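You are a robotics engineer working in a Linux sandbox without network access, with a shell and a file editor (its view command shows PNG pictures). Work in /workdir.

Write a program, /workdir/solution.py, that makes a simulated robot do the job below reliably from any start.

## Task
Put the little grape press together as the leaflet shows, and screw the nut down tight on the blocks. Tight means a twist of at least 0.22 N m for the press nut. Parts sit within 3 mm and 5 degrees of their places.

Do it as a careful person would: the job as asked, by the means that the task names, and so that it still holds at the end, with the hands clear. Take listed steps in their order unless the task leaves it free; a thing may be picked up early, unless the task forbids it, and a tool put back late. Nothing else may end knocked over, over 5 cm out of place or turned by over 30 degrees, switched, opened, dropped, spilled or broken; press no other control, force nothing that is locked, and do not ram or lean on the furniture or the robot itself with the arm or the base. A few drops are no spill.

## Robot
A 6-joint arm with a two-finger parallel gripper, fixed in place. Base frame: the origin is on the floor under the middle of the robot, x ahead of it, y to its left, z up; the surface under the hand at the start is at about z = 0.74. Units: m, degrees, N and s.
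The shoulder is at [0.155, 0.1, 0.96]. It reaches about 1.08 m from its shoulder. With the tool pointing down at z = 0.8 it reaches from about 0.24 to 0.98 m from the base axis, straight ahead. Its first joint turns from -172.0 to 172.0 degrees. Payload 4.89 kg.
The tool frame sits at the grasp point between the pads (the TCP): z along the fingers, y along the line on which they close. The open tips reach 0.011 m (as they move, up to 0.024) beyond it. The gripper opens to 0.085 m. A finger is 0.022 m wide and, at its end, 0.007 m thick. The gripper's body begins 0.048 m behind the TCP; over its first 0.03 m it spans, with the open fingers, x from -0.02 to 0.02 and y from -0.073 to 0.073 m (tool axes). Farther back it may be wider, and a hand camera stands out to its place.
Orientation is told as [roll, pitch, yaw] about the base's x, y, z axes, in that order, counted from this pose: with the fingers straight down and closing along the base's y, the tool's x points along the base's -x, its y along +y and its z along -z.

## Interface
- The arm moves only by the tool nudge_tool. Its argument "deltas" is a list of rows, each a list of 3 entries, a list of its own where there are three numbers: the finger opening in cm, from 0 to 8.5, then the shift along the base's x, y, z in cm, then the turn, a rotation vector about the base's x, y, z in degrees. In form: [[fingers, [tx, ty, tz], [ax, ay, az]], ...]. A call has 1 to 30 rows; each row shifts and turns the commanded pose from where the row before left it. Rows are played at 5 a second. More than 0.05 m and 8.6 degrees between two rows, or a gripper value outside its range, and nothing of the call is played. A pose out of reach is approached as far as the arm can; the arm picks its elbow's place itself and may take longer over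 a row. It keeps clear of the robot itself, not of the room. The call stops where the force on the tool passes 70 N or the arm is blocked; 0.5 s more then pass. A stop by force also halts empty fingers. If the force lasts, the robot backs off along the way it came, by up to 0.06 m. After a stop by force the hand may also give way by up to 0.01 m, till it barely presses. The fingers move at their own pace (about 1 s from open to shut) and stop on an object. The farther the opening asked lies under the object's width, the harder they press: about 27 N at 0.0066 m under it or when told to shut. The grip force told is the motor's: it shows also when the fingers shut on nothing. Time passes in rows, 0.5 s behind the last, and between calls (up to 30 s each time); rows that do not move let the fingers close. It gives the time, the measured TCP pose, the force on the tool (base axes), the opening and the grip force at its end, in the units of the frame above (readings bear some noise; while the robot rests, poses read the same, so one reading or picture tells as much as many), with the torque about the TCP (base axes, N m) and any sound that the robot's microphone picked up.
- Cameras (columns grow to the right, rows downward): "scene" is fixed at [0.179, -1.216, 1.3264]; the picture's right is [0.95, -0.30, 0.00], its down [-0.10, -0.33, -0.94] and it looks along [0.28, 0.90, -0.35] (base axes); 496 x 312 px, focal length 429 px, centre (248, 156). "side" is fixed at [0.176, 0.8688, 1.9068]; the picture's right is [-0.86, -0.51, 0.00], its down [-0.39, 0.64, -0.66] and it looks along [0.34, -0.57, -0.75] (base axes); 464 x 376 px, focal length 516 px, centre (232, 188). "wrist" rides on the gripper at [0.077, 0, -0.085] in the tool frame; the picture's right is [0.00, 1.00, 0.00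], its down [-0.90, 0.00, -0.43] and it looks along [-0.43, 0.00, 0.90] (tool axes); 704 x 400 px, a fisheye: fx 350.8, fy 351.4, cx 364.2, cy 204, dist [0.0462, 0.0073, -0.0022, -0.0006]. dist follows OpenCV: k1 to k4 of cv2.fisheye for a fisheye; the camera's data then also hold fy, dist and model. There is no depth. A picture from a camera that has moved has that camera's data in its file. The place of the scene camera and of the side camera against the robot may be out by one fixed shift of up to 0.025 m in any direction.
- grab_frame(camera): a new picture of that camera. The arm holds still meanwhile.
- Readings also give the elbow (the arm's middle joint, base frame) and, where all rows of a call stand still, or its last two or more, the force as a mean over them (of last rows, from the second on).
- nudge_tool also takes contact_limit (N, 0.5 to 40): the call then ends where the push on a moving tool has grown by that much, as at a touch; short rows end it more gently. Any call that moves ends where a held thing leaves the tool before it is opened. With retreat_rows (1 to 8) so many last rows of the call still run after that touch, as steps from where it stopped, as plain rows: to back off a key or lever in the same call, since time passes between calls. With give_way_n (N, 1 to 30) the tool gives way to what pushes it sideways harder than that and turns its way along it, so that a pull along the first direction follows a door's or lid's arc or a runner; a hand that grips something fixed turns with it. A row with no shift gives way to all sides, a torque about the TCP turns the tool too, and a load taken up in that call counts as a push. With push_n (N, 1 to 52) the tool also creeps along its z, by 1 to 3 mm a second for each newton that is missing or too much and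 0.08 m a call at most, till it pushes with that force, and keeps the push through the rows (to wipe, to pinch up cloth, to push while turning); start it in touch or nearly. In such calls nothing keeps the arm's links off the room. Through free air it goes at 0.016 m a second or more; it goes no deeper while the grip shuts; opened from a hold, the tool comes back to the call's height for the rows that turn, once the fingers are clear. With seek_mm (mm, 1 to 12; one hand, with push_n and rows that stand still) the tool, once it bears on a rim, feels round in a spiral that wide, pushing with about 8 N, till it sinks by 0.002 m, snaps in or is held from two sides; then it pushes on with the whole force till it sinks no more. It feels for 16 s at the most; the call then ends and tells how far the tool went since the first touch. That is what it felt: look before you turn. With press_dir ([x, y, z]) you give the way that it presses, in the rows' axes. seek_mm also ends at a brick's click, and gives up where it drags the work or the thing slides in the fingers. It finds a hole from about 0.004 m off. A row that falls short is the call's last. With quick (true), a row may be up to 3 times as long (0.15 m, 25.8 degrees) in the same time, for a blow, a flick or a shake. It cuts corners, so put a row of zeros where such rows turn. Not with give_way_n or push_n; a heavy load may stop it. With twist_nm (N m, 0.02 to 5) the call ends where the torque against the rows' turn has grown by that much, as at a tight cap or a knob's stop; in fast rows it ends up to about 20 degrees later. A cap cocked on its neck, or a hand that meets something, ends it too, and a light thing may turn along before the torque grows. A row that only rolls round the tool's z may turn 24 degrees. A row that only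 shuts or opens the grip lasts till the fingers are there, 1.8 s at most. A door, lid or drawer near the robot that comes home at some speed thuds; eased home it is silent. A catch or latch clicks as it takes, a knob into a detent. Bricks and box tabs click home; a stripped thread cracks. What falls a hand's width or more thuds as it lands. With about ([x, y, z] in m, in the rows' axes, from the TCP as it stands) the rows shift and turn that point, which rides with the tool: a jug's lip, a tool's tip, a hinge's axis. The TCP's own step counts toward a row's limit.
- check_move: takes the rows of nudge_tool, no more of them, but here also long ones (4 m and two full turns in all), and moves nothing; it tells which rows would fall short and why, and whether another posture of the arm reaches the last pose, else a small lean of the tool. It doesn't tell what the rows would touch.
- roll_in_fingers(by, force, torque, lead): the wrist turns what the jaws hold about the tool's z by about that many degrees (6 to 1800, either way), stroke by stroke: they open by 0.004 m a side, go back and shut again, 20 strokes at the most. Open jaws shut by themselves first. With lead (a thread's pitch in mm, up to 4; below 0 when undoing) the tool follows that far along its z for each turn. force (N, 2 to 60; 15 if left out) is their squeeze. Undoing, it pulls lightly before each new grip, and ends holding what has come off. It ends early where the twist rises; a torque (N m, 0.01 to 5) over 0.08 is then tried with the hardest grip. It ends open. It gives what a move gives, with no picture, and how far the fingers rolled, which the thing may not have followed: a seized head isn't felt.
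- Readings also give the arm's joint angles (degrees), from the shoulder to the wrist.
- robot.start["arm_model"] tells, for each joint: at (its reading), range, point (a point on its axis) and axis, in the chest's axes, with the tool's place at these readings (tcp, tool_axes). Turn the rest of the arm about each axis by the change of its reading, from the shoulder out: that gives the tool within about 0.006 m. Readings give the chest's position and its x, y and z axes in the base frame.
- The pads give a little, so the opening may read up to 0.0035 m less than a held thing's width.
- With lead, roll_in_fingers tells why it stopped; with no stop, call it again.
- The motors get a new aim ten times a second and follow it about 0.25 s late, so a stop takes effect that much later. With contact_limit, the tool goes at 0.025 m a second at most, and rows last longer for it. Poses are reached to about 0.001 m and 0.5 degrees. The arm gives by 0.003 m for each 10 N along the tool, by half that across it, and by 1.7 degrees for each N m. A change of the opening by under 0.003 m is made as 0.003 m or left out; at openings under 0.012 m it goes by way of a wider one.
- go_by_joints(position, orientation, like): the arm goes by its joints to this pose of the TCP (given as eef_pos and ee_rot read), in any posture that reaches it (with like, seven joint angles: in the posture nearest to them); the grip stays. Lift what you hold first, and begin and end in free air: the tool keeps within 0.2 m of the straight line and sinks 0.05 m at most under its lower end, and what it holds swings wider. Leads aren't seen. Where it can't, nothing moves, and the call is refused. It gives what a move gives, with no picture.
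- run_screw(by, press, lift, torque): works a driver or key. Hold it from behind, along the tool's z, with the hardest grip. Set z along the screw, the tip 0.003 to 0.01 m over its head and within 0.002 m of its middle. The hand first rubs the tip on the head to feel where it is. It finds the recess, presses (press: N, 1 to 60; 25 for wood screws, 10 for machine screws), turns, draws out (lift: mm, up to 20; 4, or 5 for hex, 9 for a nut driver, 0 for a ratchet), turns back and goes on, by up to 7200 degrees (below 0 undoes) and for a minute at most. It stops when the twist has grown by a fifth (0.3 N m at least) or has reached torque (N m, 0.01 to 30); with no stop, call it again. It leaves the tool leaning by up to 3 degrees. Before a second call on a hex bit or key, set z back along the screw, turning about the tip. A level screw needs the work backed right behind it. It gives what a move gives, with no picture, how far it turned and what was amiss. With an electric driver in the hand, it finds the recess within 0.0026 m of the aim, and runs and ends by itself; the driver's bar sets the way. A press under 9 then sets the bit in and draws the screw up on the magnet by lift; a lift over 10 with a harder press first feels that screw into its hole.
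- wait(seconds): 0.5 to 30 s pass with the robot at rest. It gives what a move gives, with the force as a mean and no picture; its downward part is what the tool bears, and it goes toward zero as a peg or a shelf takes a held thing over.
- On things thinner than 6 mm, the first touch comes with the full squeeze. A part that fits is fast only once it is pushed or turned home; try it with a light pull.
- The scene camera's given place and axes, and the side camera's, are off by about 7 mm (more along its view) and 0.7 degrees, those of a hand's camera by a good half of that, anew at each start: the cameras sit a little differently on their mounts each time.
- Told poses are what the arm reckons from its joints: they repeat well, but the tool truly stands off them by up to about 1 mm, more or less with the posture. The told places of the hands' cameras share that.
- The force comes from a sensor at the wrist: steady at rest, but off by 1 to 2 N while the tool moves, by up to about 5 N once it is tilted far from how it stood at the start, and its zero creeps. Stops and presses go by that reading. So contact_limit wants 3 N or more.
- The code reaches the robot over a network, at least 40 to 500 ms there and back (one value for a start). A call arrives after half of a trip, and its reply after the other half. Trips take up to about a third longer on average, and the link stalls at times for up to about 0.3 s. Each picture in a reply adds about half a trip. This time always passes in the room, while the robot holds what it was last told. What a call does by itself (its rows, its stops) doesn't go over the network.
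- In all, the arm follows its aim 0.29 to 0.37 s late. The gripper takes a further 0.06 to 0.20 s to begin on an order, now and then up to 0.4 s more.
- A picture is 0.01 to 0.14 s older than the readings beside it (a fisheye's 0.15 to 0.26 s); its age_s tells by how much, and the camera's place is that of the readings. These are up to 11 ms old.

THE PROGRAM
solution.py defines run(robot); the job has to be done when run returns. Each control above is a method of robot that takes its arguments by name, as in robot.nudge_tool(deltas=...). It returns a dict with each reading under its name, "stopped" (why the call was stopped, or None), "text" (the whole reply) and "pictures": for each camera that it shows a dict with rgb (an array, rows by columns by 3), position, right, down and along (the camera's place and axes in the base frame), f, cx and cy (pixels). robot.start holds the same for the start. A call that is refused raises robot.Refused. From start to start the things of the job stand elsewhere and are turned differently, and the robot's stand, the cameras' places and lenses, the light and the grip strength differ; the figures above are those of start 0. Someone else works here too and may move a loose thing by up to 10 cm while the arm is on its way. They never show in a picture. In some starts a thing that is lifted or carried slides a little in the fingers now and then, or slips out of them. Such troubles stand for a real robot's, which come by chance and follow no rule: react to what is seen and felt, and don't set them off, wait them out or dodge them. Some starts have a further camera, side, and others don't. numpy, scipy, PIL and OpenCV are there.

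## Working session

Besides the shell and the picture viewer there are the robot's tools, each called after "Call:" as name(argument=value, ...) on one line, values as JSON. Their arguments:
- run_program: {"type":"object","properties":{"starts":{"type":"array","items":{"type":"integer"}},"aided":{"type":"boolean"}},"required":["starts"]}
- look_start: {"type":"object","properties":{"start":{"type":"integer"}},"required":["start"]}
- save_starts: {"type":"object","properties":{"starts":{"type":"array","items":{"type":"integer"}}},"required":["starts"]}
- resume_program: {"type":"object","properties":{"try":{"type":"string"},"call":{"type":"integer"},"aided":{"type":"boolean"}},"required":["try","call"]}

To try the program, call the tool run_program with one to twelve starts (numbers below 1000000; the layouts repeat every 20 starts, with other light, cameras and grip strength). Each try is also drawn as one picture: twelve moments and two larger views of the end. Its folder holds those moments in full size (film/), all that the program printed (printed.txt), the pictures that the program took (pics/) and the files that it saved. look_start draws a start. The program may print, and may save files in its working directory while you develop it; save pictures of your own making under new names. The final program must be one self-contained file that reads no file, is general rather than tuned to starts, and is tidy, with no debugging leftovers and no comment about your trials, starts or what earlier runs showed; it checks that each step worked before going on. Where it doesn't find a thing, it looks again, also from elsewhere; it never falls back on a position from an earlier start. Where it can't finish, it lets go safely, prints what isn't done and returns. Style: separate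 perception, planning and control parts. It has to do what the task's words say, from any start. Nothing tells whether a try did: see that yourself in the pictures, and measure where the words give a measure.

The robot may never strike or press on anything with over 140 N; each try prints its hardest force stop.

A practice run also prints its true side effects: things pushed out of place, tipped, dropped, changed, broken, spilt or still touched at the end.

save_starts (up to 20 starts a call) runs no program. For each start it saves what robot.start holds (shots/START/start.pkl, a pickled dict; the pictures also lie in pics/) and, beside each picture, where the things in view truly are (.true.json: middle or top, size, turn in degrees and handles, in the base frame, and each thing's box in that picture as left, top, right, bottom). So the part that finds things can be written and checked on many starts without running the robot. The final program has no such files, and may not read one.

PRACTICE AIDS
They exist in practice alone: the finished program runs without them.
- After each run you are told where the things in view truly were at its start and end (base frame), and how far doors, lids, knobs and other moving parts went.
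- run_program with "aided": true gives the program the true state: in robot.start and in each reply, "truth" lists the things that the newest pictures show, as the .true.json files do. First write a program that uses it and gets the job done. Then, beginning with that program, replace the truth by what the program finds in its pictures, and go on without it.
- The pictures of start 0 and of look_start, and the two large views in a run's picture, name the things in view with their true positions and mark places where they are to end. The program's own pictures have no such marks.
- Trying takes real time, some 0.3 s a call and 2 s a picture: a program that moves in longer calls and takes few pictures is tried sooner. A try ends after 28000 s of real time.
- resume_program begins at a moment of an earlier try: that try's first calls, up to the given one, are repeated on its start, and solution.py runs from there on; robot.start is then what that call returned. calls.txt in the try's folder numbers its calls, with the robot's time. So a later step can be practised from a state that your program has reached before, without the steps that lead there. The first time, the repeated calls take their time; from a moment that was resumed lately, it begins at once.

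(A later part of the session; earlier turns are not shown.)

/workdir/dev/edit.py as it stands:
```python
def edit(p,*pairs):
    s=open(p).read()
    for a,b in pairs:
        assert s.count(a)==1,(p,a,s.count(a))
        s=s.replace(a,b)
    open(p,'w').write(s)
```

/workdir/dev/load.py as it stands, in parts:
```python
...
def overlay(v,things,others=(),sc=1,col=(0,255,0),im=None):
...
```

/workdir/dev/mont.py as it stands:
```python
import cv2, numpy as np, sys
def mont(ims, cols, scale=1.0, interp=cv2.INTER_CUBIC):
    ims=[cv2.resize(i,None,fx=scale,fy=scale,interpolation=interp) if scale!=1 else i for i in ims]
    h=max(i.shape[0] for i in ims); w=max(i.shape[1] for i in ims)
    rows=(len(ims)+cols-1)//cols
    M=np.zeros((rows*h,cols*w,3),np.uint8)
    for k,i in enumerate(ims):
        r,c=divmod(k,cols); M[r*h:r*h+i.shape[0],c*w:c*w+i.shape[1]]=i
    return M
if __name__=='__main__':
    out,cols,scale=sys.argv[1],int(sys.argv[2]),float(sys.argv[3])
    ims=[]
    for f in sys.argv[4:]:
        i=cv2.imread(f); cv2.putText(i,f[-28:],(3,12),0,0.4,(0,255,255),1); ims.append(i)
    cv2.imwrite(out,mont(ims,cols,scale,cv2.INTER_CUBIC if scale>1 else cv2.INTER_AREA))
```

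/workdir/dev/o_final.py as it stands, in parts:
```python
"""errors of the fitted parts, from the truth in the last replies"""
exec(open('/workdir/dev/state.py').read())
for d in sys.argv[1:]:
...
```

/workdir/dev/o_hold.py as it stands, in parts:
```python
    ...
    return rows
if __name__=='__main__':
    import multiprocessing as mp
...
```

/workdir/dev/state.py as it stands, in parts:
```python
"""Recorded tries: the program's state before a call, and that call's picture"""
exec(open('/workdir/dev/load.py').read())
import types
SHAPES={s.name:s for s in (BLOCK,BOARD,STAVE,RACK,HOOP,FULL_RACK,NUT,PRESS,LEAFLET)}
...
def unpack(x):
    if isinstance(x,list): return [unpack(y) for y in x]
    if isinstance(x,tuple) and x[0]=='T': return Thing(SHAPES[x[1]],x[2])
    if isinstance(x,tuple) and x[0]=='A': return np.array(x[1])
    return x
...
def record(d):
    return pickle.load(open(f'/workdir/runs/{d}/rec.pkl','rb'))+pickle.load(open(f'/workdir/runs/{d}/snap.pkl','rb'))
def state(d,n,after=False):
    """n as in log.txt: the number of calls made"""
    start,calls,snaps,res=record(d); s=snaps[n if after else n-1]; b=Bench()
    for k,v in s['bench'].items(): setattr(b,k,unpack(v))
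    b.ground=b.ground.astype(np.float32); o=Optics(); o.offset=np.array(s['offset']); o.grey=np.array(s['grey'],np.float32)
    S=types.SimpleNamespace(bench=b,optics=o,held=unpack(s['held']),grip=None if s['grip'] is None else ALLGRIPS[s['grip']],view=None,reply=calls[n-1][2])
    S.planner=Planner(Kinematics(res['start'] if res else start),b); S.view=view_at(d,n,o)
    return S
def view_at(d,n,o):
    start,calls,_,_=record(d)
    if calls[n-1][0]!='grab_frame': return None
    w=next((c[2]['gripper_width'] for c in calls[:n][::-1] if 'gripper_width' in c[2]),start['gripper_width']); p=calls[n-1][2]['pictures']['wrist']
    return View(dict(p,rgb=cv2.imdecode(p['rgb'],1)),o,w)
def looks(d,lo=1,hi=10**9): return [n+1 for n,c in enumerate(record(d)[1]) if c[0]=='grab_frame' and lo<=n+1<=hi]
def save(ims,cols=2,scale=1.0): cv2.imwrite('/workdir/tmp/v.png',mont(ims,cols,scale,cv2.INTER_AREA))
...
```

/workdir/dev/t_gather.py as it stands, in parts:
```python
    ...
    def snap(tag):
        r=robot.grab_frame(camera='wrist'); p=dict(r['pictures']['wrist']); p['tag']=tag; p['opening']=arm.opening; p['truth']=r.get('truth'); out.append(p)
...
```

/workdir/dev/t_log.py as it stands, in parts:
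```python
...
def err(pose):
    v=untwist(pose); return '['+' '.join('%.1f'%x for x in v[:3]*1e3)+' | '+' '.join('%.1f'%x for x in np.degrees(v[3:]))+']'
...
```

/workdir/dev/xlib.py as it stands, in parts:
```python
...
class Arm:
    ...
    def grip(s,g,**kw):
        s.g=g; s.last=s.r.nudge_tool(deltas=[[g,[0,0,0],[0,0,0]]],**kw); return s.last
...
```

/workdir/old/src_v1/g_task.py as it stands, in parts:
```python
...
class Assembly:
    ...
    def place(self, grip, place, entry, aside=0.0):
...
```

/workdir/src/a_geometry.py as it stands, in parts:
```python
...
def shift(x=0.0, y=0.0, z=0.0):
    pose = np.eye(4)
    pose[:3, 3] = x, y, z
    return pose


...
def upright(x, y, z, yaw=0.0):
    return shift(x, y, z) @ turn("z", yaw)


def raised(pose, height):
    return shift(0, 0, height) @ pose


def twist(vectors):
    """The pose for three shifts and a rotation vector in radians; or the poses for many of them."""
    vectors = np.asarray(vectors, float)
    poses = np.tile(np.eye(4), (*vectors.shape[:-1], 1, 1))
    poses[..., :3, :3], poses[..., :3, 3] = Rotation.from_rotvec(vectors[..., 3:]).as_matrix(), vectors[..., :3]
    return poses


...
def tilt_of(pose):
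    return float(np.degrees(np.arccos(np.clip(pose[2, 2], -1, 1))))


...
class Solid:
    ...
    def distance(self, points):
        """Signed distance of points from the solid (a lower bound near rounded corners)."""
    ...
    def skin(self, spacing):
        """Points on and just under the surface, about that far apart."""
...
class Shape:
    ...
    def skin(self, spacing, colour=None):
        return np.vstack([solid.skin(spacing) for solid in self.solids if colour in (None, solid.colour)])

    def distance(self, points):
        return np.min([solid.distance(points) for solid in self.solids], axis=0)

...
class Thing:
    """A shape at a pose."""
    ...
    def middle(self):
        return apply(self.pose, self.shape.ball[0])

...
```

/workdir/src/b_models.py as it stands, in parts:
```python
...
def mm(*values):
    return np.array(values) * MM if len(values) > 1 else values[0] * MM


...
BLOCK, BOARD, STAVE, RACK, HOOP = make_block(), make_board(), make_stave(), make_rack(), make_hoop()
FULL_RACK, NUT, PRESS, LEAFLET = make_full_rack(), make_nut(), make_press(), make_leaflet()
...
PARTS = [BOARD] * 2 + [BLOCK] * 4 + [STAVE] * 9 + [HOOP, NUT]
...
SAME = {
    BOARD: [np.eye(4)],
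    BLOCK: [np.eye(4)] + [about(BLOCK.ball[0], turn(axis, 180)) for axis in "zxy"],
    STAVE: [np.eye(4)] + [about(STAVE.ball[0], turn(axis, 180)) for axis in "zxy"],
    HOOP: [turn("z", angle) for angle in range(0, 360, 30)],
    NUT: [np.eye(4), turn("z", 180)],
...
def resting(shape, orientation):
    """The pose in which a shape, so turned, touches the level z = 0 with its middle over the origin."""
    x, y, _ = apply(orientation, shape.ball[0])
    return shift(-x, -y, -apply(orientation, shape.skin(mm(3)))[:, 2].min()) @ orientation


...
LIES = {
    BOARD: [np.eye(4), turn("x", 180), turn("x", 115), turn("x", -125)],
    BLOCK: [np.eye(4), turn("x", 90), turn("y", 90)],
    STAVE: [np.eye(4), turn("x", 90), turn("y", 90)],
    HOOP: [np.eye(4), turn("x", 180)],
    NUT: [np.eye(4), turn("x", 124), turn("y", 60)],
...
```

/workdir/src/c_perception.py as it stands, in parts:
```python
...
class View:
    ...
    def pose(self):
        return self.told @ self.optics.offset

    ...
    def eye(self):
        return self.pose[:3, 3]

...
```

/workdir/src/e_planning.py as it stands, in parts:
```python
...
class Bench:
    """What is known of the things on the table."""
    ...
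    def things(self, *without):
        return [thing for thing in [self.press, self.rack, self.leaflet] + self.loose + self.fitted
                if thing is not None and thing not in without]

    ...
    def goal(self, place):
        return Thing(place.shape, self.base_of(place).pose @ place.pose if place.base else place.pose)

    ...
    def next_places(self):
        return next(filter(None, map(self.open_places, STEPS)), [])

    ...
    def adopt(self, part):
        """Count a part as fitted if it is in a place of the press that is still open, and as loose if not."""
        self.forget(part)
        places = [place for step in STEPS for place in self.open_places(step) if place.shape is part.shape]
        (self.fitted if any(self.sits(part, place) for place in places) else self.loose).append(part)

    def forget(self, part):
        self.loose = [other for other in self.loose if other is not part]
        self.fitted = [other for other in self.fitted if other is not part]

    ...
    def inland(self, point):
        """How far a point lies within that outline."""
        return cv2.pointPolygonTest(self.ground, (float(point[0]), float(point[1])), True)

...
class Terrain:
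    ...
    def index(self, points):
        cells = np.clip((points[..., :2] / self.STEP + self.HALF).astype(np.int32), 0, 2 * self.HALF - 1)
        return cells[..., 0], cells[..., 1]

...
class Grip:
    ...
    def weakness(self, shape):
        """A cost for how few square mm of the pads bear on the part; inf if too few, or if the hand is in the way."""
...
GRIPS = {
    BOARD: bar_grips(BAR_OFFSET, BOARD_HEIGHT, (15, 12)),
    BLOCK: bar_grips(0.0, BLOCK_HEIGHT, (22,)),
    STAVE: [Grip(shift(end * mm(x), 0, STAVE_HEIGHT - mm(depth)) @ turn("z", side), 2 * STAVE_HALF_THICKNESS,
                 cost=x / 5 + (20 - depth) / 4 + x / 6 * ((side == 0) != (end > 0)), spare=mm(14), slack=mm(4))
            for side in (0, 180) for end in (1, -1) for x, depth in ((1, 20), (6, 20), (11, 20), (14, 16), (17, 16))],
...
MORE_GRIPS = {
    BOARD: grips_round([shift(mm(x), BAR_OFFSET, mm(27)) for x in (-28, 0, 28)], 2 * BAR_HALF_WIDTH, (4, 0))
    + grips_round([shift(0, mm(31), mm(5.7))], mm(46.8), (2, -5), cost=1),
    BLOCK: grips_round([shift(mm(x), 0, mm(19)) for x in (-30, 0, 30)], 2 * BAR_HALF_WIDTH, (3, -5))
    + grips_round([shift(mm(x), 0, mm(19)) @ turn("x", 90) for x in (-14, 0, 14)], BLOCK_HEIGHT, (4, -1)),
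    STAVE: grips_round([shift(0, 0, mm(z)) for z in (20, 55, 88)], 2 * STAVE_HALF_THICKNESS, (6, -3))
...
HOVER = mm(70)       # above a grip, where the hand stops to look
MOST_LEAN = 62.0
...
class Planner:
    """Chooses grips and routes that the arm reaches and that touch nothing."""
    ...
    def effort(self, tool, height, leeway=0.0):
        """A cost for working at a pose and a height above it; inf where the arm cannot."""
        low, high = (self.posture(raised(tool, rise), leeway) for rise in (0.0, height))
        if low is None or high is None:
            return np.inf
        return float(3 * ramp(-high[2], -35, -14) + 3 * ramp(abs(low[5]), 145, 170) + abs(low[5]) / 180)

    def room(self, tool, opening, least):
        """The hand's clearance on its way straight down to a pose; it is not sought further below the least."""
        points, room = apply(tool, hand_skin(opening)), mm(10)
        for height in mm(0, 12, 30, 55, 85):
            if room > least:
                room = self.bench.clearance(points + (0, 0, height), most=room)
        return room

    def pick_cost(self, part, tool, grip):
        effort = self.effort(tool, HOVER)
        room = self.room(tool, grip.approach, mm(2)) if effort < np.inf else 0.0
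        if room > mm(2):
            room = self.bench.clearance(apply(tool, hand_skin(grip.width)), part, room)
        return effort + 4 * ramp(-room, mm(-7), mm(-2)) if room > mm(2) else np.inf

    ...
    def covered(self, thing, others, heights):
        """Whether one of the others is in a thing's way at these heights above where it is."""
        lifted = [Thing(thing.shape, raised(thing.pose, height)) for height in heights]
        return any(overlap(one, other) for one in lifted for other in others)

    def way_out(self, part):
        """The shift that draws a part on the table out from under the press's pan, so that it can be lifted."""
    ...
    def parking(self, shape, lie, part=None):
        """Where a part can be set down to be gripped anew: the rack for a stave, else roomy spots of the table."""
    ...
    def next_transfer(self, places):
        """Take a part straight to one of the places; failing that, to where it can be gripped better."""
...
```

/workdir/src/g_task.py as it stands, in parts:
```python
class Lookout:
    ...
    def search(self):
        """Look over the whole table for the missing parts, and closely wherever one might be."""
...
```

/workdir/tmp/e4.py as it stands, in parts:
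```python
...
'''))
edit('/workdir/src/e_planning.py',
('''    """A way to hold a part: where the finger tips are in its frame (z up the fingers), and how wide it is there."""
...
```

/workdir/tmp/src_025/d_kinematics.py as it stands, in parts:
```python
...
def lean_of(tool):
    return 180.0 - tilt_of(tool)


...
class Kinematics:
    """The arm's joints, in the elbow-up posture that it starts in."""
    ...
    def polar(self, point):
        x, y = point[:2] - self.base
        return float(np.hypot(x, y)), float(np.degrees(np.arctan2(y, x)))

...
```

View /workdir/runs/026_start23/film.png

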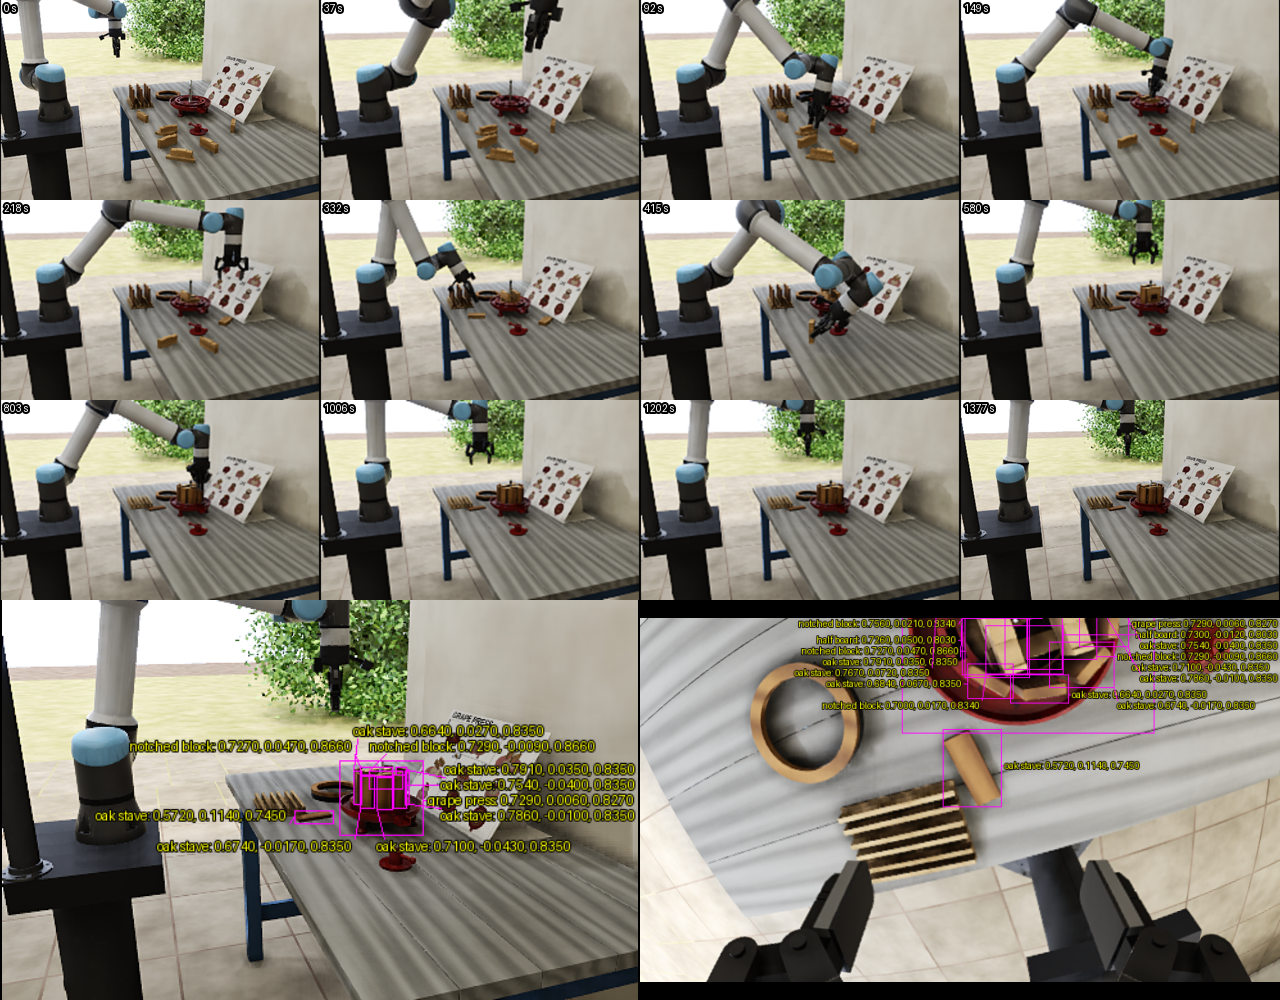

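```bash
cd /workdir && cat > tmp/q.py <<'E'
exec(open('dev/state.py').read())
d='026_start23'
ims=[]
for n in (224,228,230):
    S=state(d,n,True); 
    th=[Thing(STAVE,S.view.tool@S.held.pose)] if S.held and n>224 else []
    ims.append(overlay(S.view,th,sc=2)[100:760,380:1050])
S=state(d,345,True); b=S.bench; pl=S.planner
ims.append(overlay(view_at(d,looks(d,334,345)[0],S.optics),b.things(),sc=2)[50:710,380:1050])
save(ims,2)
s,c,_,_=record(d)
for i in range(224,233):
    n,kw,r=c[i]
    if n!='grab_frame': print(i+1,{k:v for k,v in kw.items() if k!='deltas'},len(kw['deltas']),r['eef_pos'],r['gripper_width'],r['grasp_force'],r['wrist_force'],r['stopped'])
print(err(state(d,230).grip.tips))
for n in (228,230):
    print([ (t['centre'],t.get('size')) for t in c[n-1][2]['truth'] if t['name']=='oak stave' and t['centre'][2]>.84])
S=state(d,345); b=S.bench; pl=S.planner
part=Thing(STAVE,twist([.5225,.1061,.7446,*np.radians([64.2,77.4,74.6])])); b.loose.append(part)
print('way out',err(pl.way_out(part)),'covered',pl.covered(Thing(STAVE,pl.way_out(part)@part.pose),b.things(part),mm(10,25,50)))
print('dist rack',b.rack.distance(part.skin(.002)).min(),'press',b.press.distance(part.skin(.002)).min())
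import collections
res=[]
for g in GRIPS[STAVE]+MORE_GRIPS[STAVE]:
  for k,same in enumerate(SAME[STAVE]):
    tool=part.pose@same@g.tool
    if lean_of(tool)<MOST_LEAN and g.weakness(STAVE)<np.inf:
        res.append((round(pl.room(tool,g.approach,-1)*1e3,1),round(pl.effort(tool,HOVER),1),round(lean_of(tool)),round(lean_of(g.tool)),g.width,k,err(g.tips),round(g.weakness(STAVE),1)))
for r in sorted(res,reverse=True)[:16]: print(r)
E
rm -f tmp/v.png; python3 tmp/q.py
```

```text
225 {} 1 [0.5497, 0.2434, 0.8569] 0.01 38.0 [-0.1, -0.1, 0.4] None
226 {'contact_limit': 10} 10 [0.5488, 0.2436, 0.8815] 0.01 37.8 [-1.2, 0.2, -0.5] None
227 {} 18 [0.678, 0.0914, 0.939] 0.01 37.6 [-0.2, 0.2, 0.3] None
229 {'contact_limit': 8} 14 [0.6957, 0.0774, 0.9319] 0.01 38.0 [-0.4, -0.2, 0.3] None
231 {'contact_limit': 5} 19 [0.6957, 0.0775, 0.9249] 0.01 37.3 [-0.4, 0.0, 0.6] stopped in row 9: the force on the tool changed by as much as was asked; the commanded pose now lies on the row's line, as far along as the tool got
232 {'push_n': 10, 'seek_mm': 3, 'press_dir': [0, 0, -1]} 3 [0.6968, 0.0808, 0.9253] 0.0 30.8 [-0.2, -0.4, 0.1] stopped in row 3: the held thing left the tool; the commanded pose is now the measured one
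233 {} 6 [0.6966, 0.0809, 0.9651] 0.0 30.3 [-0.4, 0.0, 0.0] None
[14.0 0.0 84.0 | 0.0 0.0 0.0]
[([0.672, 0.084, 0.868], [0.036, 0.01, 0.1])]
[([0.685, 0.065, 0.862], [0.036, 0.01, 0.1])]
way out [-0.0 0.0 0.0 | 0.0 0.0 0.0] covered False
dist rack 0.009586920231481394 press 0.033430508899716736
(np.float64(7.2), inf, 14, 75, np.float64(0.036000000000000004), 3, '[0.0 2.9 20.8 | -58.1 -58.1 -75.7]', 4.0)
(np.float64(7.2), inf, 14, 75, np.float64(0.036000000000000004), 2, '[-0.0 -2.9 20.8 | 58.1 -58.1 75.7]', 4.0)
(np.float64(7.2), 0.1, 14, 75, np.float64(0.036000000000000004), 3, '[0.0 2.9 20.8 | -58.1 58.1 75.7]', 4.0)
(np.float64(7.2), 0.1, 14, 75, np.float64(0.036000000000000004), 2, '[-0.0 -2.9 20.8 | 58.1 58.1 -75.7]', 4.0)
(np.float64(7.1), inf, 14, 105, np.float64(0.036000000000000004), 1, '[-0.0 -2.9 84.2 | 80.2 80.2 -61.5]', 4.0)
(np.float64(7.1), inf, 14, 105, np.float64(0.036000000000000004), 0, '[0.0 2.9 84.2 | -80.2 80.2 61.5]', 4.0)
(np.float64(7.1), 0.1, 14, 105, np.float64(0.036000000000000004), 1, '[-0.0 -2.9 84.2 | 80.2 -80.2 61.5]', 4.0)
(np.float64(7.1), 0.1, 14, 105, np.float64(0.036000000000000004), 0, '[0.0 2.9 84.2 | -80.2 -80.2 -61.5]', 4.0)
(np.float64(4.0), 3.6, 29, 60, np.float64(0.036000000000000004), 3, '[0.0 2.6 21.5 | -46.7 -46.7 -80.9]', 3.4)
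(np.float64(4.0), 3.6, 29, 60, np.float64(0.036000000000000004), 2, '[-0.0 -2.6 21.5 | 46.7 -46.7 80.9]', 3.4)
(np.float64(4.0), 0.1, 29, 60, np.float64(0.036000000000000004), 3, '[0.0 2.6 21.5 | -46.7 46.7 80.9]', 3.4)
(np.float64(4.0), 0.1, 29, 60, np.float64(0.036000000000000004), 2, '[-0.0 -2.6 21.5 | 46.7 46.7 -80.9]', 3.4)
(np.float64(3.9), 3.6, 29, 120, np.float64(0.036000000000000004), 1, '[-0.0 -2.6 83.5 | 90.7 90.7 -52.4]', 3.4)
(np.float64(3.9), 3.6, 29, 120, np.float64(0.036000000000000004), 0, '[0.0 2.6 83.5 | -90.7 90.7 52.4]', 3.4)
(np.float64(3.9), 0.1, 29, 120, np.float64(0.036000000000000004), 1, '[-0.0 -2.6 83.5 | 90.7 -90.7 52.4]', 3.4)
(np.float64(3.9), 0.1, 29, 120, np.float64(0.036000000000000004), 0, '[0.0 2.6 83.5 | -90.7 -90.7 -52.4]', 3.4)
```

View /workdir/tmp/v.png

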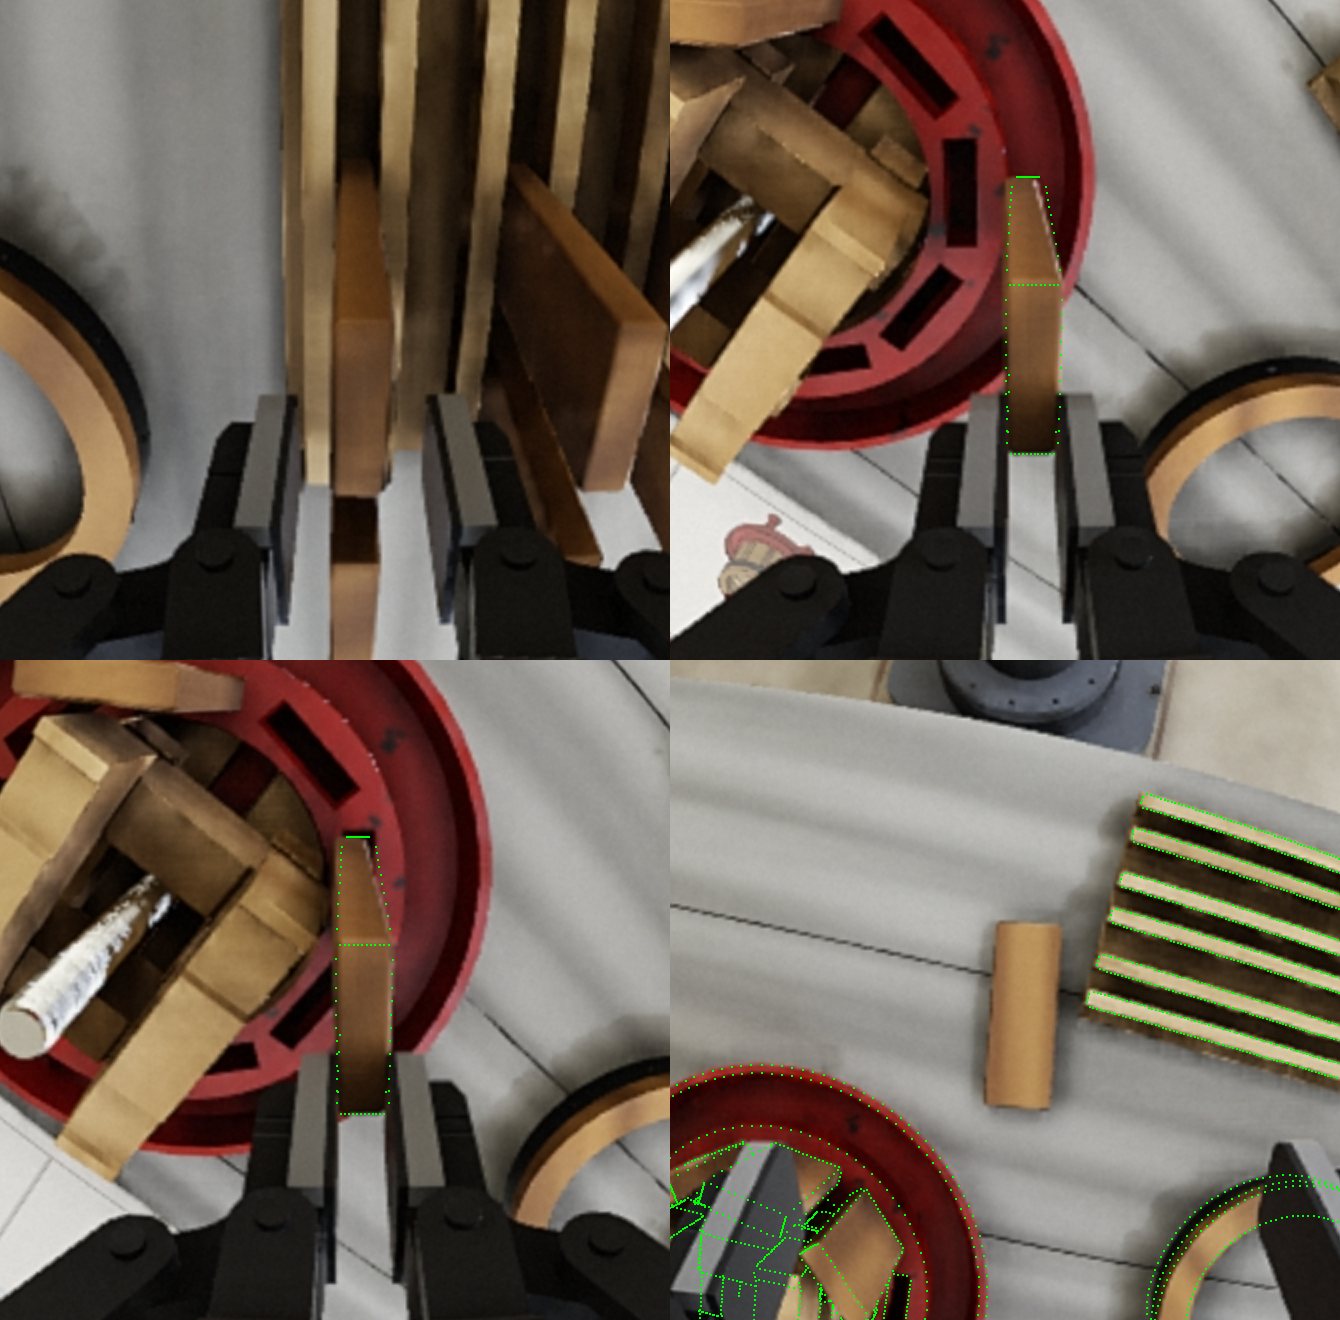

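```bash
cd /workdir && cat >> tmp/q.py <<'E'
print('---')
for g in MORE_GRIPS[STAVE]:
  for k,same in enumerate(SAME[STAVE]):
    tool=part.pose@same@g.tool
    if lean_of(tool)<MOST_LEAN and g.weakness(STAVE)<np.inf and pl.pick_cost(part,tool,g)<np.inf:
        out=[]
        for p in pl.parking(STAVE,np.eye(4)):
            t=b.goal(p).pose@g.tool; out.append((round(pl.effort(t,.11),1),round(pl.room(t,g.release,-1)*1e3)))
        print(round(lean_of(tool)),round(lean_of(g.tool)),k,err(g.tips),out if lean_of(g.tool)<80 else '')
E
python3 tmp/q.py | sed -n '/---/,$p' | cut -c1-260; cat dev/slips.py | head -30
```

```text
---
14 75 3 [0.0 2.9 20.8 | -58.1 58.1 75.7] [(inf, -3), (inf, -3), (inf, -3), (inf, -3), (inf, -3), (inf, -3), (inf, -3), (inf, -3), (inf, -3)]
2 90 3 [-0.0 -2.0 20.0 | -69.3 69.3 69.3] 
2 90 2 [0.0 2.0 20.0 | 69.3 69.3 -69.3] 
14 75 2 [-0.0 -2.9 20.8 | 58.1 58.1 -75.7] [(inf, -5), (inf, -3), (inf, -3), (inf, -5), (inf, -5), (inf, -3), (0.0, -4), (0.0, -5), (0.0, -3)]
16 75 0 [0.0 2.9 55.8 | -58.1 -58.1 -75.7] [(inf, -4), (inf, -4), (inf, -4), (inf, -4), (inf, -4), (inf, -4), (inf, -4), (inf, -4), (inf, -4)]
16 75 1 [-0.0 -2.9 55.8 | 58.1 -58.1 75.7] [(inf, -4), (inf, -4), (inf, -4), (inf, -5), (inf, -5), (inf, -4), (inf, -4), (inf, -5), (inf, -5)]
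14 105 0 [0.0 2.9 84.2 | -80.2 -80.2 -61.5] 
14 105 1 [-0.0 -2.9 84.2 | 80.2 -80.2 61.5] 
import sys,pickle,numpy as np
for d in sys.argv[1:]:
    st,calls=pickle.load(open(f'/workdir/runs/{d}/rec.pkl','rb')); print('==',d)
    prev=st; shut=None; n=0
    for i,(name,kw,r) in enumerate(calls):
        if name=='nudge_tool' and 'eef_pos' in r:
            op=kw['deltas'][0][0]
            if op==0 and shut is None: shut=(i+1,r['time_s'],np.array(r['eef_pos']),r['gripper_width'],r['grasp_force']); n+=1
            if op>0: shut=None
            snd=[l for l in r['text'].splitlines() if 'sound' in l or 'thud' in l]
            if shut and (r['stopped'] and 'left the tool' in r['stopped'] or (r['gripper_width']<shut[3]-0.002 and prev['gripper_width']>shut[3]-.002 and i+1>shut[0])) or snd:
                print(i+1,'pick#',n,'shut at',shut and shut[0],shut and round(shut[3],4),shut and shut[4],'dt %.1f'%(r['time_s']-shut[1]) if shut else '', 'moved',np.round((np.array(r['eef_pos'])-shut[2])*1e3) if shut else '','w',r['gripper_width'],(r['stopped'] or '')[:45],'rows',len(kw['deltas']),snd)
            prev=r
```

```bash
cd /workdir && cat > dev/o_fall.py <<'E'
"""o_fall.py SHAPE N [seed]: can the planner get a part that has fallen on the table at random into its place?"""
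exec(open('/workdir/dev/state.py').read())
import os,copy
def layouts():
    f='/workdir/tmp/layouts.pkl'
    if not os.path.exists(f):
        L={}
        for p in sorted(glob.glob('/workdir/runs/0[2-9]*_start*/snap.pkl')):
            d=p.split('/')[-2]; snaps,res=pickle.load(open(p,'rb'))
            s=next((s for s in snaps if len(s['bench']['loose'])==17 and len(s['bench']['ground'][1])),None)
            if s and not res:
                st=pickle.load(open(p.replace('snap','rec'),'rb'))[0]; st.pop('pictures'); L[int(d.split('start')[1])%20]=(st,s['bench'])
        pickle.dump(L,open(f,'wb'))
    return pickle.load(open(f,'rb'))
LAY=layouts()
def case(shape,seed):
    r=np.random.default_rng(seed); key=sorted(LAY)[seed%len(LAY)]; st,sb=LAY[key]; b=Bench()
    for k,v in sb.items(): setattr(b,k,unpack(v))
    b.ground=b.ground.astype(np.float32); pl=Planner(Kinematics(st),b)
    stage=r.choice([k for k,s in enumerate(PARTS) if s is shape])
    for k in range(stage+1):
        part=min((p for p in b.loose if p.shape is PARTS[k]),key=lambda p:np.linalg.norm(p.middle-b.press.middle)); b.forget(part)
        if k<stage: b.fitted.append(b.goal(b.next_places()[0]))
    W={STAVE:[0,.85,.15],BLOCK:[.2,.75,.05],BOARD:[.6,0,.2,.2],HOOP:[.9,.1],NUT:[.7,.3,0]}[shape]
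    lie=LIES[shape][r.choice(len(W),p=W)]
    while True:
        t=r.uniform(); xy=part.middle[:2]*(1-t)+t*b.press.middle[:2]+r.normal(size=2)*.06
        th=Thing(shape,upright(*xy,b.level,r.uniform(0,360))@resting(shape,lie))
        if b.inland(th.middle)>-.01 and min(o.distance(th.skin(.004)).min() for o in b.things())>.001 and not any(th.distance(o.skin(.006)).min()<0 for o in b.things()): break
    th.pose=raised(th.pose,r.normal()*.0006-.0004)
    for p in [p for p in b.loose if p.shape is shape]: b.forget(p)
    b.loose.append(th); return key,b,pl,th
def chain(b,pl,most=5):
    n=len(b.fitted); out=[]
    for _ in range(most):
        tr=pl.next_transfer(b.next_places())
        if tr is None:
            if hasattr(pl,'shove') and (sv:=pl.shove(part:=next(p for p in b.loose if p.shape is b.next_places()[0].shape))):
                part.pose=shift(*(sv[1]-sv[0])[:3,3])@part.pose; out.append('S'); continue
            return False,out
        b.forget(tr.part); b.adopt(b.goal(tr.place)); out.append(tr.place.base.name[0] if tr.place.base else 't')
        if len(b.fitted)>n: return True,out
    return False,out
if __name__=='__main__':
    shape=SHAPES[sys.argv[1]]; N=int(sys.argv[2]); s0=int(sys.argv[3]) if len(sys.argv)>3 else 0; C=collections.Counter(); T=time.time()
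    for seed in range(s0,s0+N):
        key,b,pl,th=case(shape,seed); near=sorted((round(o.distance(th.skin(.004)).min()*1e3),o.shape.name) for o in b.things(th))[:2]
        info='r%.2f dp%.0f tilt%.0f'%(pl.kinematics.polar(th.middle)[0],1e3*np.linalg.norm((th.middle-b.press.pose[:3,3])[:2]),tilt_of(th.pose))
        ok,out=chain(b,pl); C[ok,''.join(out)]+=1
        if not ok: print(seed,'lay',key,''.join(out),info,near,flush=True)
    print(shape.name,len(LAY),'layouts',sorted(C.items()),'%.0f s'%(time.time()-T))
E
(timeout 560 python3 dev/o_fall.py stave 60 > tmp/f1.txt 2>&1 &) ; timeout 560 python3 dev/o_fall.py block 60 > tmp/f2.txt 2>&1; sleep 5; cat tmp/f1.txt tmp/f2.txt
```

```text
0 lay 0  r0.56 dp74 tilt90 [(21, 'press'), (36, 'half board')]
3 lay 3  r0.59 dp79 tilt90 [(22, 'press'), (37, 'half board')]
4 lay 4  r0.83 dp115 tilt90 [(21, 'press'), (51, 'half board')]
6 lay 6  r0.79 dp122 tilt90 [(20, 'press'), (35, 'stave')]
9 lay 9  r0.87 dp146 tilt90 [(20, 'press'), (50, 'hoop')]
10 lay 10  r0.60 dp49 tilt90 [(20, 'press'), (35, 'half board')]
11 lay 11  r0.55 dp115 tilt90 [(20, 'press'), (44, 'stave')]
15 lay 15  r0.70 dp13 tilt90 [(21, 'press'), (36, 'half board')]
16 lay 16  r0.79 dp69 tilt90 [(21, 'press'), (36, 'half board')]
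17 lay 17  r0.61 dp79 tilt90 [(21, 'press'), (36, 'half board')]
18 lay 18  r0.61 dp80 tilt90 [(20, 'press'), (35, 'half board')]
20 lay 0  r0.49 dp64 tilt90 [(21, 'press'), (36, 'half board')]
22 lay 2  r0.77 dp86 tilt90 [(20, 'press'), (35, 'stave')]
24 lay 4  r0.70 dp84 tilt90 [(20, 'press'), (35, 'stave')]
29 lay 9  r0.67 dp139 tilt90 [(20, 'press'), (41, 'stave')]
30 lay 10  r0.58 dp149 tilt90 [(13, 'rack'), (20, 'press')]
31 lay 11  r0.65 dp72 tilt90 [(20, 'press'), (35, 'half board')]
33 lay 13  r0.54 dp68 tilt90 [(20, 'press'), (35, 'half board')]
37 lay 17  r0.59 dp113 tilt90 [(21, 'press'), (37, 'half board')]
38 lay 18  r0.56 dp81 tilt90 [(20, 'press'), (34, 'rack')]
39 lay 19  r0.82 dp268 tilt90 [(2, 'hoop'), (24, 'rack')]
40 lay 0  r0.56 dp73 tilt90 [(21, 'press'), (36, 'half board')]
41 lay 1  r0.39 dp75 tilt90 [(21, 'press'), (36, 'half board')]
42 lay 2  r0.84 dp98 tilt90 [(20, 'press'), (36, 'half board')]
3 lay 3  r0.62 dp132 tilt90 [(14, 'press'), (65, 'half board')]
4 lay 4  r0.83 dp116 tilt90 [(13, 'press'), (32, 'half board')]
7 lay 7  r0.64 dp144 tilt90 [(15, 'press'), (68, 'half board')]
9 lay 9  r0.86 dp92 tilt90 [(12, 'press'), (27, 'half board')]
10 lay 10  r0.61 dp97 tilt90 [(12, 'press'), (29, 'half board')]
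11 lay 11  r0.61 dp93 tilt90 [(12, 'press'), (33, 'half board')]
13 lay 13  r0.52 dp43 tilt90 [(11, 'press'), (26, 'half board')]
18 lay 18  r0.65 dp42 tilt90 [(13, 'press'), (28, 'half board')]
28 lay 8  r0.65 dp53 tilt90 [(12, 'press'), (27, 'half board')]
33 lay 13  r0.54 dp123 tilt90 [(12, 'press'), (40, 'half board')]
35 lay 15  r0.72 dp81 tilt90 [(13, 'press'), (28, 'half board')]
36 lay 16  r0.70 dp79 tilt90 [(12, 'press'), (27, 'half board')]
38 lay 18  r0.59 dp37 tilt90 [(12, 'press'), (27, 'half board')]
40 lay 0  r0.56 dp98 tilt90 [(13, 'press'), (28, 'half board')]
42 lay 2  r0.83 dp91 tilt90 [(12, 'press'), (28, 'half board')]
48 lay 8  r0.66 dp34 tilt90 [(12, 'press'), (27, 'half board')]
54 lay 14  r0.76 dp54 tilt90 [(11, 'press'), (26, 'half board')]
55 lay 15  r0.61 dp99 tilt90 [(12, 'press'), (27, 'half board')]
57 lay 17  r0.72 dp45 tilt90 [(13, 'press'), (28, 'half board')]
block 20 layouts [((False, ''), 19), ((True, 'p'), 9), ((True, 'tp'), 32)] 171 s
```

```bash
cd /workdir && pkill -f o_fall; python3 - <<'E'
import sys; sys.path.insert(0,'dev')
from edit import edit
edit('dev/o_fall.py',("        if b.inland(th.middle)>-.01 and","        if np.linalg.norm((th.skin(.006)-b.press.pose[:3,3])[:,:2],axis=1).min()>.09 and b.inland(th.middle)>-.01 and"))
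edit('src/e_planning.py',
('''    def pick_cost(self, part, tool, grip):
        effort = self.effort(tool, HOVER)
''','''    def pick_cost(self, part, tool, grip):
        tool = raised(tool, max(self.bench.level - part.skin(mm(12))[:, 2].min(), 0.0))  # no part lies in the table
        effort = self.effort(tool, HOVER)
'''))
E
(timeout 570 python3 dev/o_fall.py stave 60 > tmp/f1.txt 2>&1 &) ; timeout 570 python3 dev/o_fall.py block 80 > tmp/f2.txt 2>&1;  timeout 200 python3 dev/o_fall.py 'half board' 40 >> tmp/f2.txt 2>&1; cat tmp/f1.txt tmp/f2.txt
```

```text
0 lay 0  r0.55 dp112 tilt90 [(14, 'rack'), (21, 'press')]
3 lay 3  r0.55 dp152 tilt90 [(6, 'rack'), (20, 'press')]
4 lay 4  r0.83 dp115 tilt90 [(21, 'press'), (51, 'half board')]
6 lay 6  r0.66 dp150 tilt90 [(4, 'rack'), (28, 'press')]
9 lay 9  r0.87 dp146 tilt90 [(20, 'press'), (50, 'hoop')]
11 lay 11  r0.55 dp115 tilt90 [(20, 'press'), (44, 'stave')]
16 lay 16  r0.68 dp119 tilt90 [(20, 'press'), (46, 'stave')]
20 lay 0  r0.60 dp126 tilt90 [(21, 'press'), (25, 'rack')]
30 lay 10  r0.58 dp149 tilt90 [(13, 'rack'), (20, 'press')]
35 lay 15  r0.69 dp158 tilt90 [(10, 'rack'), (31, 'press')]
37 lay 17  r0.63 dp127 tilt90 [(21, 'press'), (42, 'rack')]
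39 lay 19  r0.82 dp268 tilt90 [(2, 'hoop'), (24, 'rack')]
51 lay 11  r0.59 dp157 tilt90 [(2, 'rack'), (22, 'press')]
52 lay 12  r0.78 dp182 tilt90 [(39, 'press'), (80, 'stave')]
stave 20 layouts [((False, ''), 14), ((True, 'rp'), 45), ((True, 'trp'), 1)] 164 s
3 lay 3  r0.62 dp132 tilt90 [(14, 'press'), (65, 'half board')]
7 lay 7  r0.64 dp144 tilt90 [(15, 'press'), (68, 'half board')]
18 lay 18  r0.79 dp191 tilt90 [(23, 'leaflet'), (38, 'press')]
28 lay 8  r0.77 dp137 tilt90 [(13, 'press'), (22, 'leaflet')]
38 lay 18  r0.55 dp118 tilt90 [(14, 'press'), (53, 'half board')]
57 lay 17  r0.68 dp139 tilt90 [(17, 'press'), (71, 'half board')]
62 lay 2  r0.80 dp110 tilt90 [(13, 'press'), (46, 'half board')]
69 lay 9  r0.67 dp129 tilt90 [(12, 'press'), (45, 'half board')]
block 20 layouts [((False, ''), 8), ((True, 'p'), 16), ((True, 'tp'), 56)] 195 s
1 lay 1  r0.35 dp136 tilt125 [(12, 'press'), (139, 'block')]
5 lay 5  r0.61 dp191 tilt125 [(55, 'press'), (66, 'block')]
7 lay 7  r0.60 dp159 tilt125 [(19, 'block'), (32, 'press')]
8 lay 8  r0.67 dp336 tilt125 [(52, 'block'), (68, 'block')]
12 lay 12  r0.68 dp137 tilt125 [(5, 'press'), (42, 'block')]
13 lay 13  r0.54 dp197 tilt125 [(3, 'block'), (54, 'block')]
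15 lay 15  r0.58 dp328 tilt125 [(68, 'block'), (141, 'block')]
18 lay 18  r0.65 dp253 tilt115 [(17, 'block'), (18, 'block')]
19 lay 19  r0.55 dp248 tilt125 [(88, 'press'), (143, 'half board')]
21 lay 1  r0.51 dp258 tilt115 [(2, 'block'), (86, 'nut')]
23 lay 3  r0.56 dp186 tilt115 [(42, 'nut'), (44, 'press')]
26 lay 6  r0.79 dp132 tilt0 [(11, 'press'), (40, 'block')]
28 lay 8  r0.59 dp253 tilt125 [(17, 'block'), (30, 'block')]
34 lay 14  r0.64 dp159 tilt125 [(15, 'press'), (106, 'block')]
37 lay 17  r0.47 dp221 tilt115 [(63, 'press'), (69, 'rack')]
half board 20 layouts [((False, ''), 15), ((True, 'p'), 25)] 47 s
```

```bash
cd /workdir && cat > dev/o_drops.py <<'E'
exec(open('/workdir/dev/load.py').read())
import re
for f in sorted(glob.glob('/workdir/runs/0*_start*/log.txt')):
    d=f.split('/')[-2]
    if int(d[:3])<int(sys.argv[1]): continue
    L=open(f).read().splitlines(); picks=0; out=[]; press=None
    for i,l in enumerate(L):
        picks+=' shut ' in l
        if m:=re.search(r'calibrated.*?\[(.*?)\]',l): press=np.array(eval(m[1]))
        if 'slipped' in l and 'TROUBLE' in l:
            name=re.search(r'the (.*) slipped',l)[1]; sp=np.array(eval(l[l.index('['):])); loc=next((x for x in L[i+1:i+60] if 'locate '+name in x and '|' in x),None)
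            s='#%d %s z%.0f'%(picks,name,sp[2]*1e3-740)
            if loc and press is not None:
                v=np.array([float(x) for x in loc[loc.index('[')+1:-1].replace('|','').split()]); p=twist([*v[:3]/1e3,*np.radians(v[3:])]); sh={s.name:s for s in PARTS}[name]; m=Thing(sh,p).middle
                s+=' d%.0f -> moved%.0f d%.0f z%.0f tilt%.0f'%(1e3*np.linalg.norm((sp-press)[:2]),1e3*np.linalg.norm((m-sp)[:2]),1e3*np.linalg.norm((m-press)[:2]),m[2]*1e3-740,tilt_of(p))
            out.append(s)
    if out: print(d,' | '.join(out))
E
python3 dev/o_drops.py 10; ls -d runs/02[1356]_* | wc -l
```

```text
021_start2 #5 block z94 d150 -> moved42 d188 z18 tilt0 | #7 block z63 d307 -> moved46 d348 z18 tilt0
021_start9 #14 stave z125 d132 -> moved134 d251 z18 tilt90
023_start11 #6 block z66 d334 -> moved50 d383 z9 tilt90 | #7 block z33 d383 -> moved0 d383 z8 tilt90
023_start12 #3 block z202 d27 -> moved290 d270 z8 tilt90
023_start14 #16 hoop z89 d211 -> moved51 d187 z13 tilt0 | #17 hoop z83 d227 -> moved80 d282 z13 tilt0
023_start4 #6 block z66 d366 -> moved52 d414 z19 tilt0
025_start18 #5 block z152 d55 -> moved153 d200 z8 tilt90 | #7 block z33 d200 -> moved8 d203 z8 tilt90 | #14 stave z168 d262 -> moved3 d265 z57 tilt0
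025_start20 #7 stave z81 d183 -> moved17 d166 z57 tilt0
026_start23 #4 block z64 d200 -> moved43 d224 z8 tilt90 | #6 block z94 d154 -> moved58 d197 z8 tilt90 | #13 stave z113 d67 -> moved121 d183 z3 tilt90
26
```

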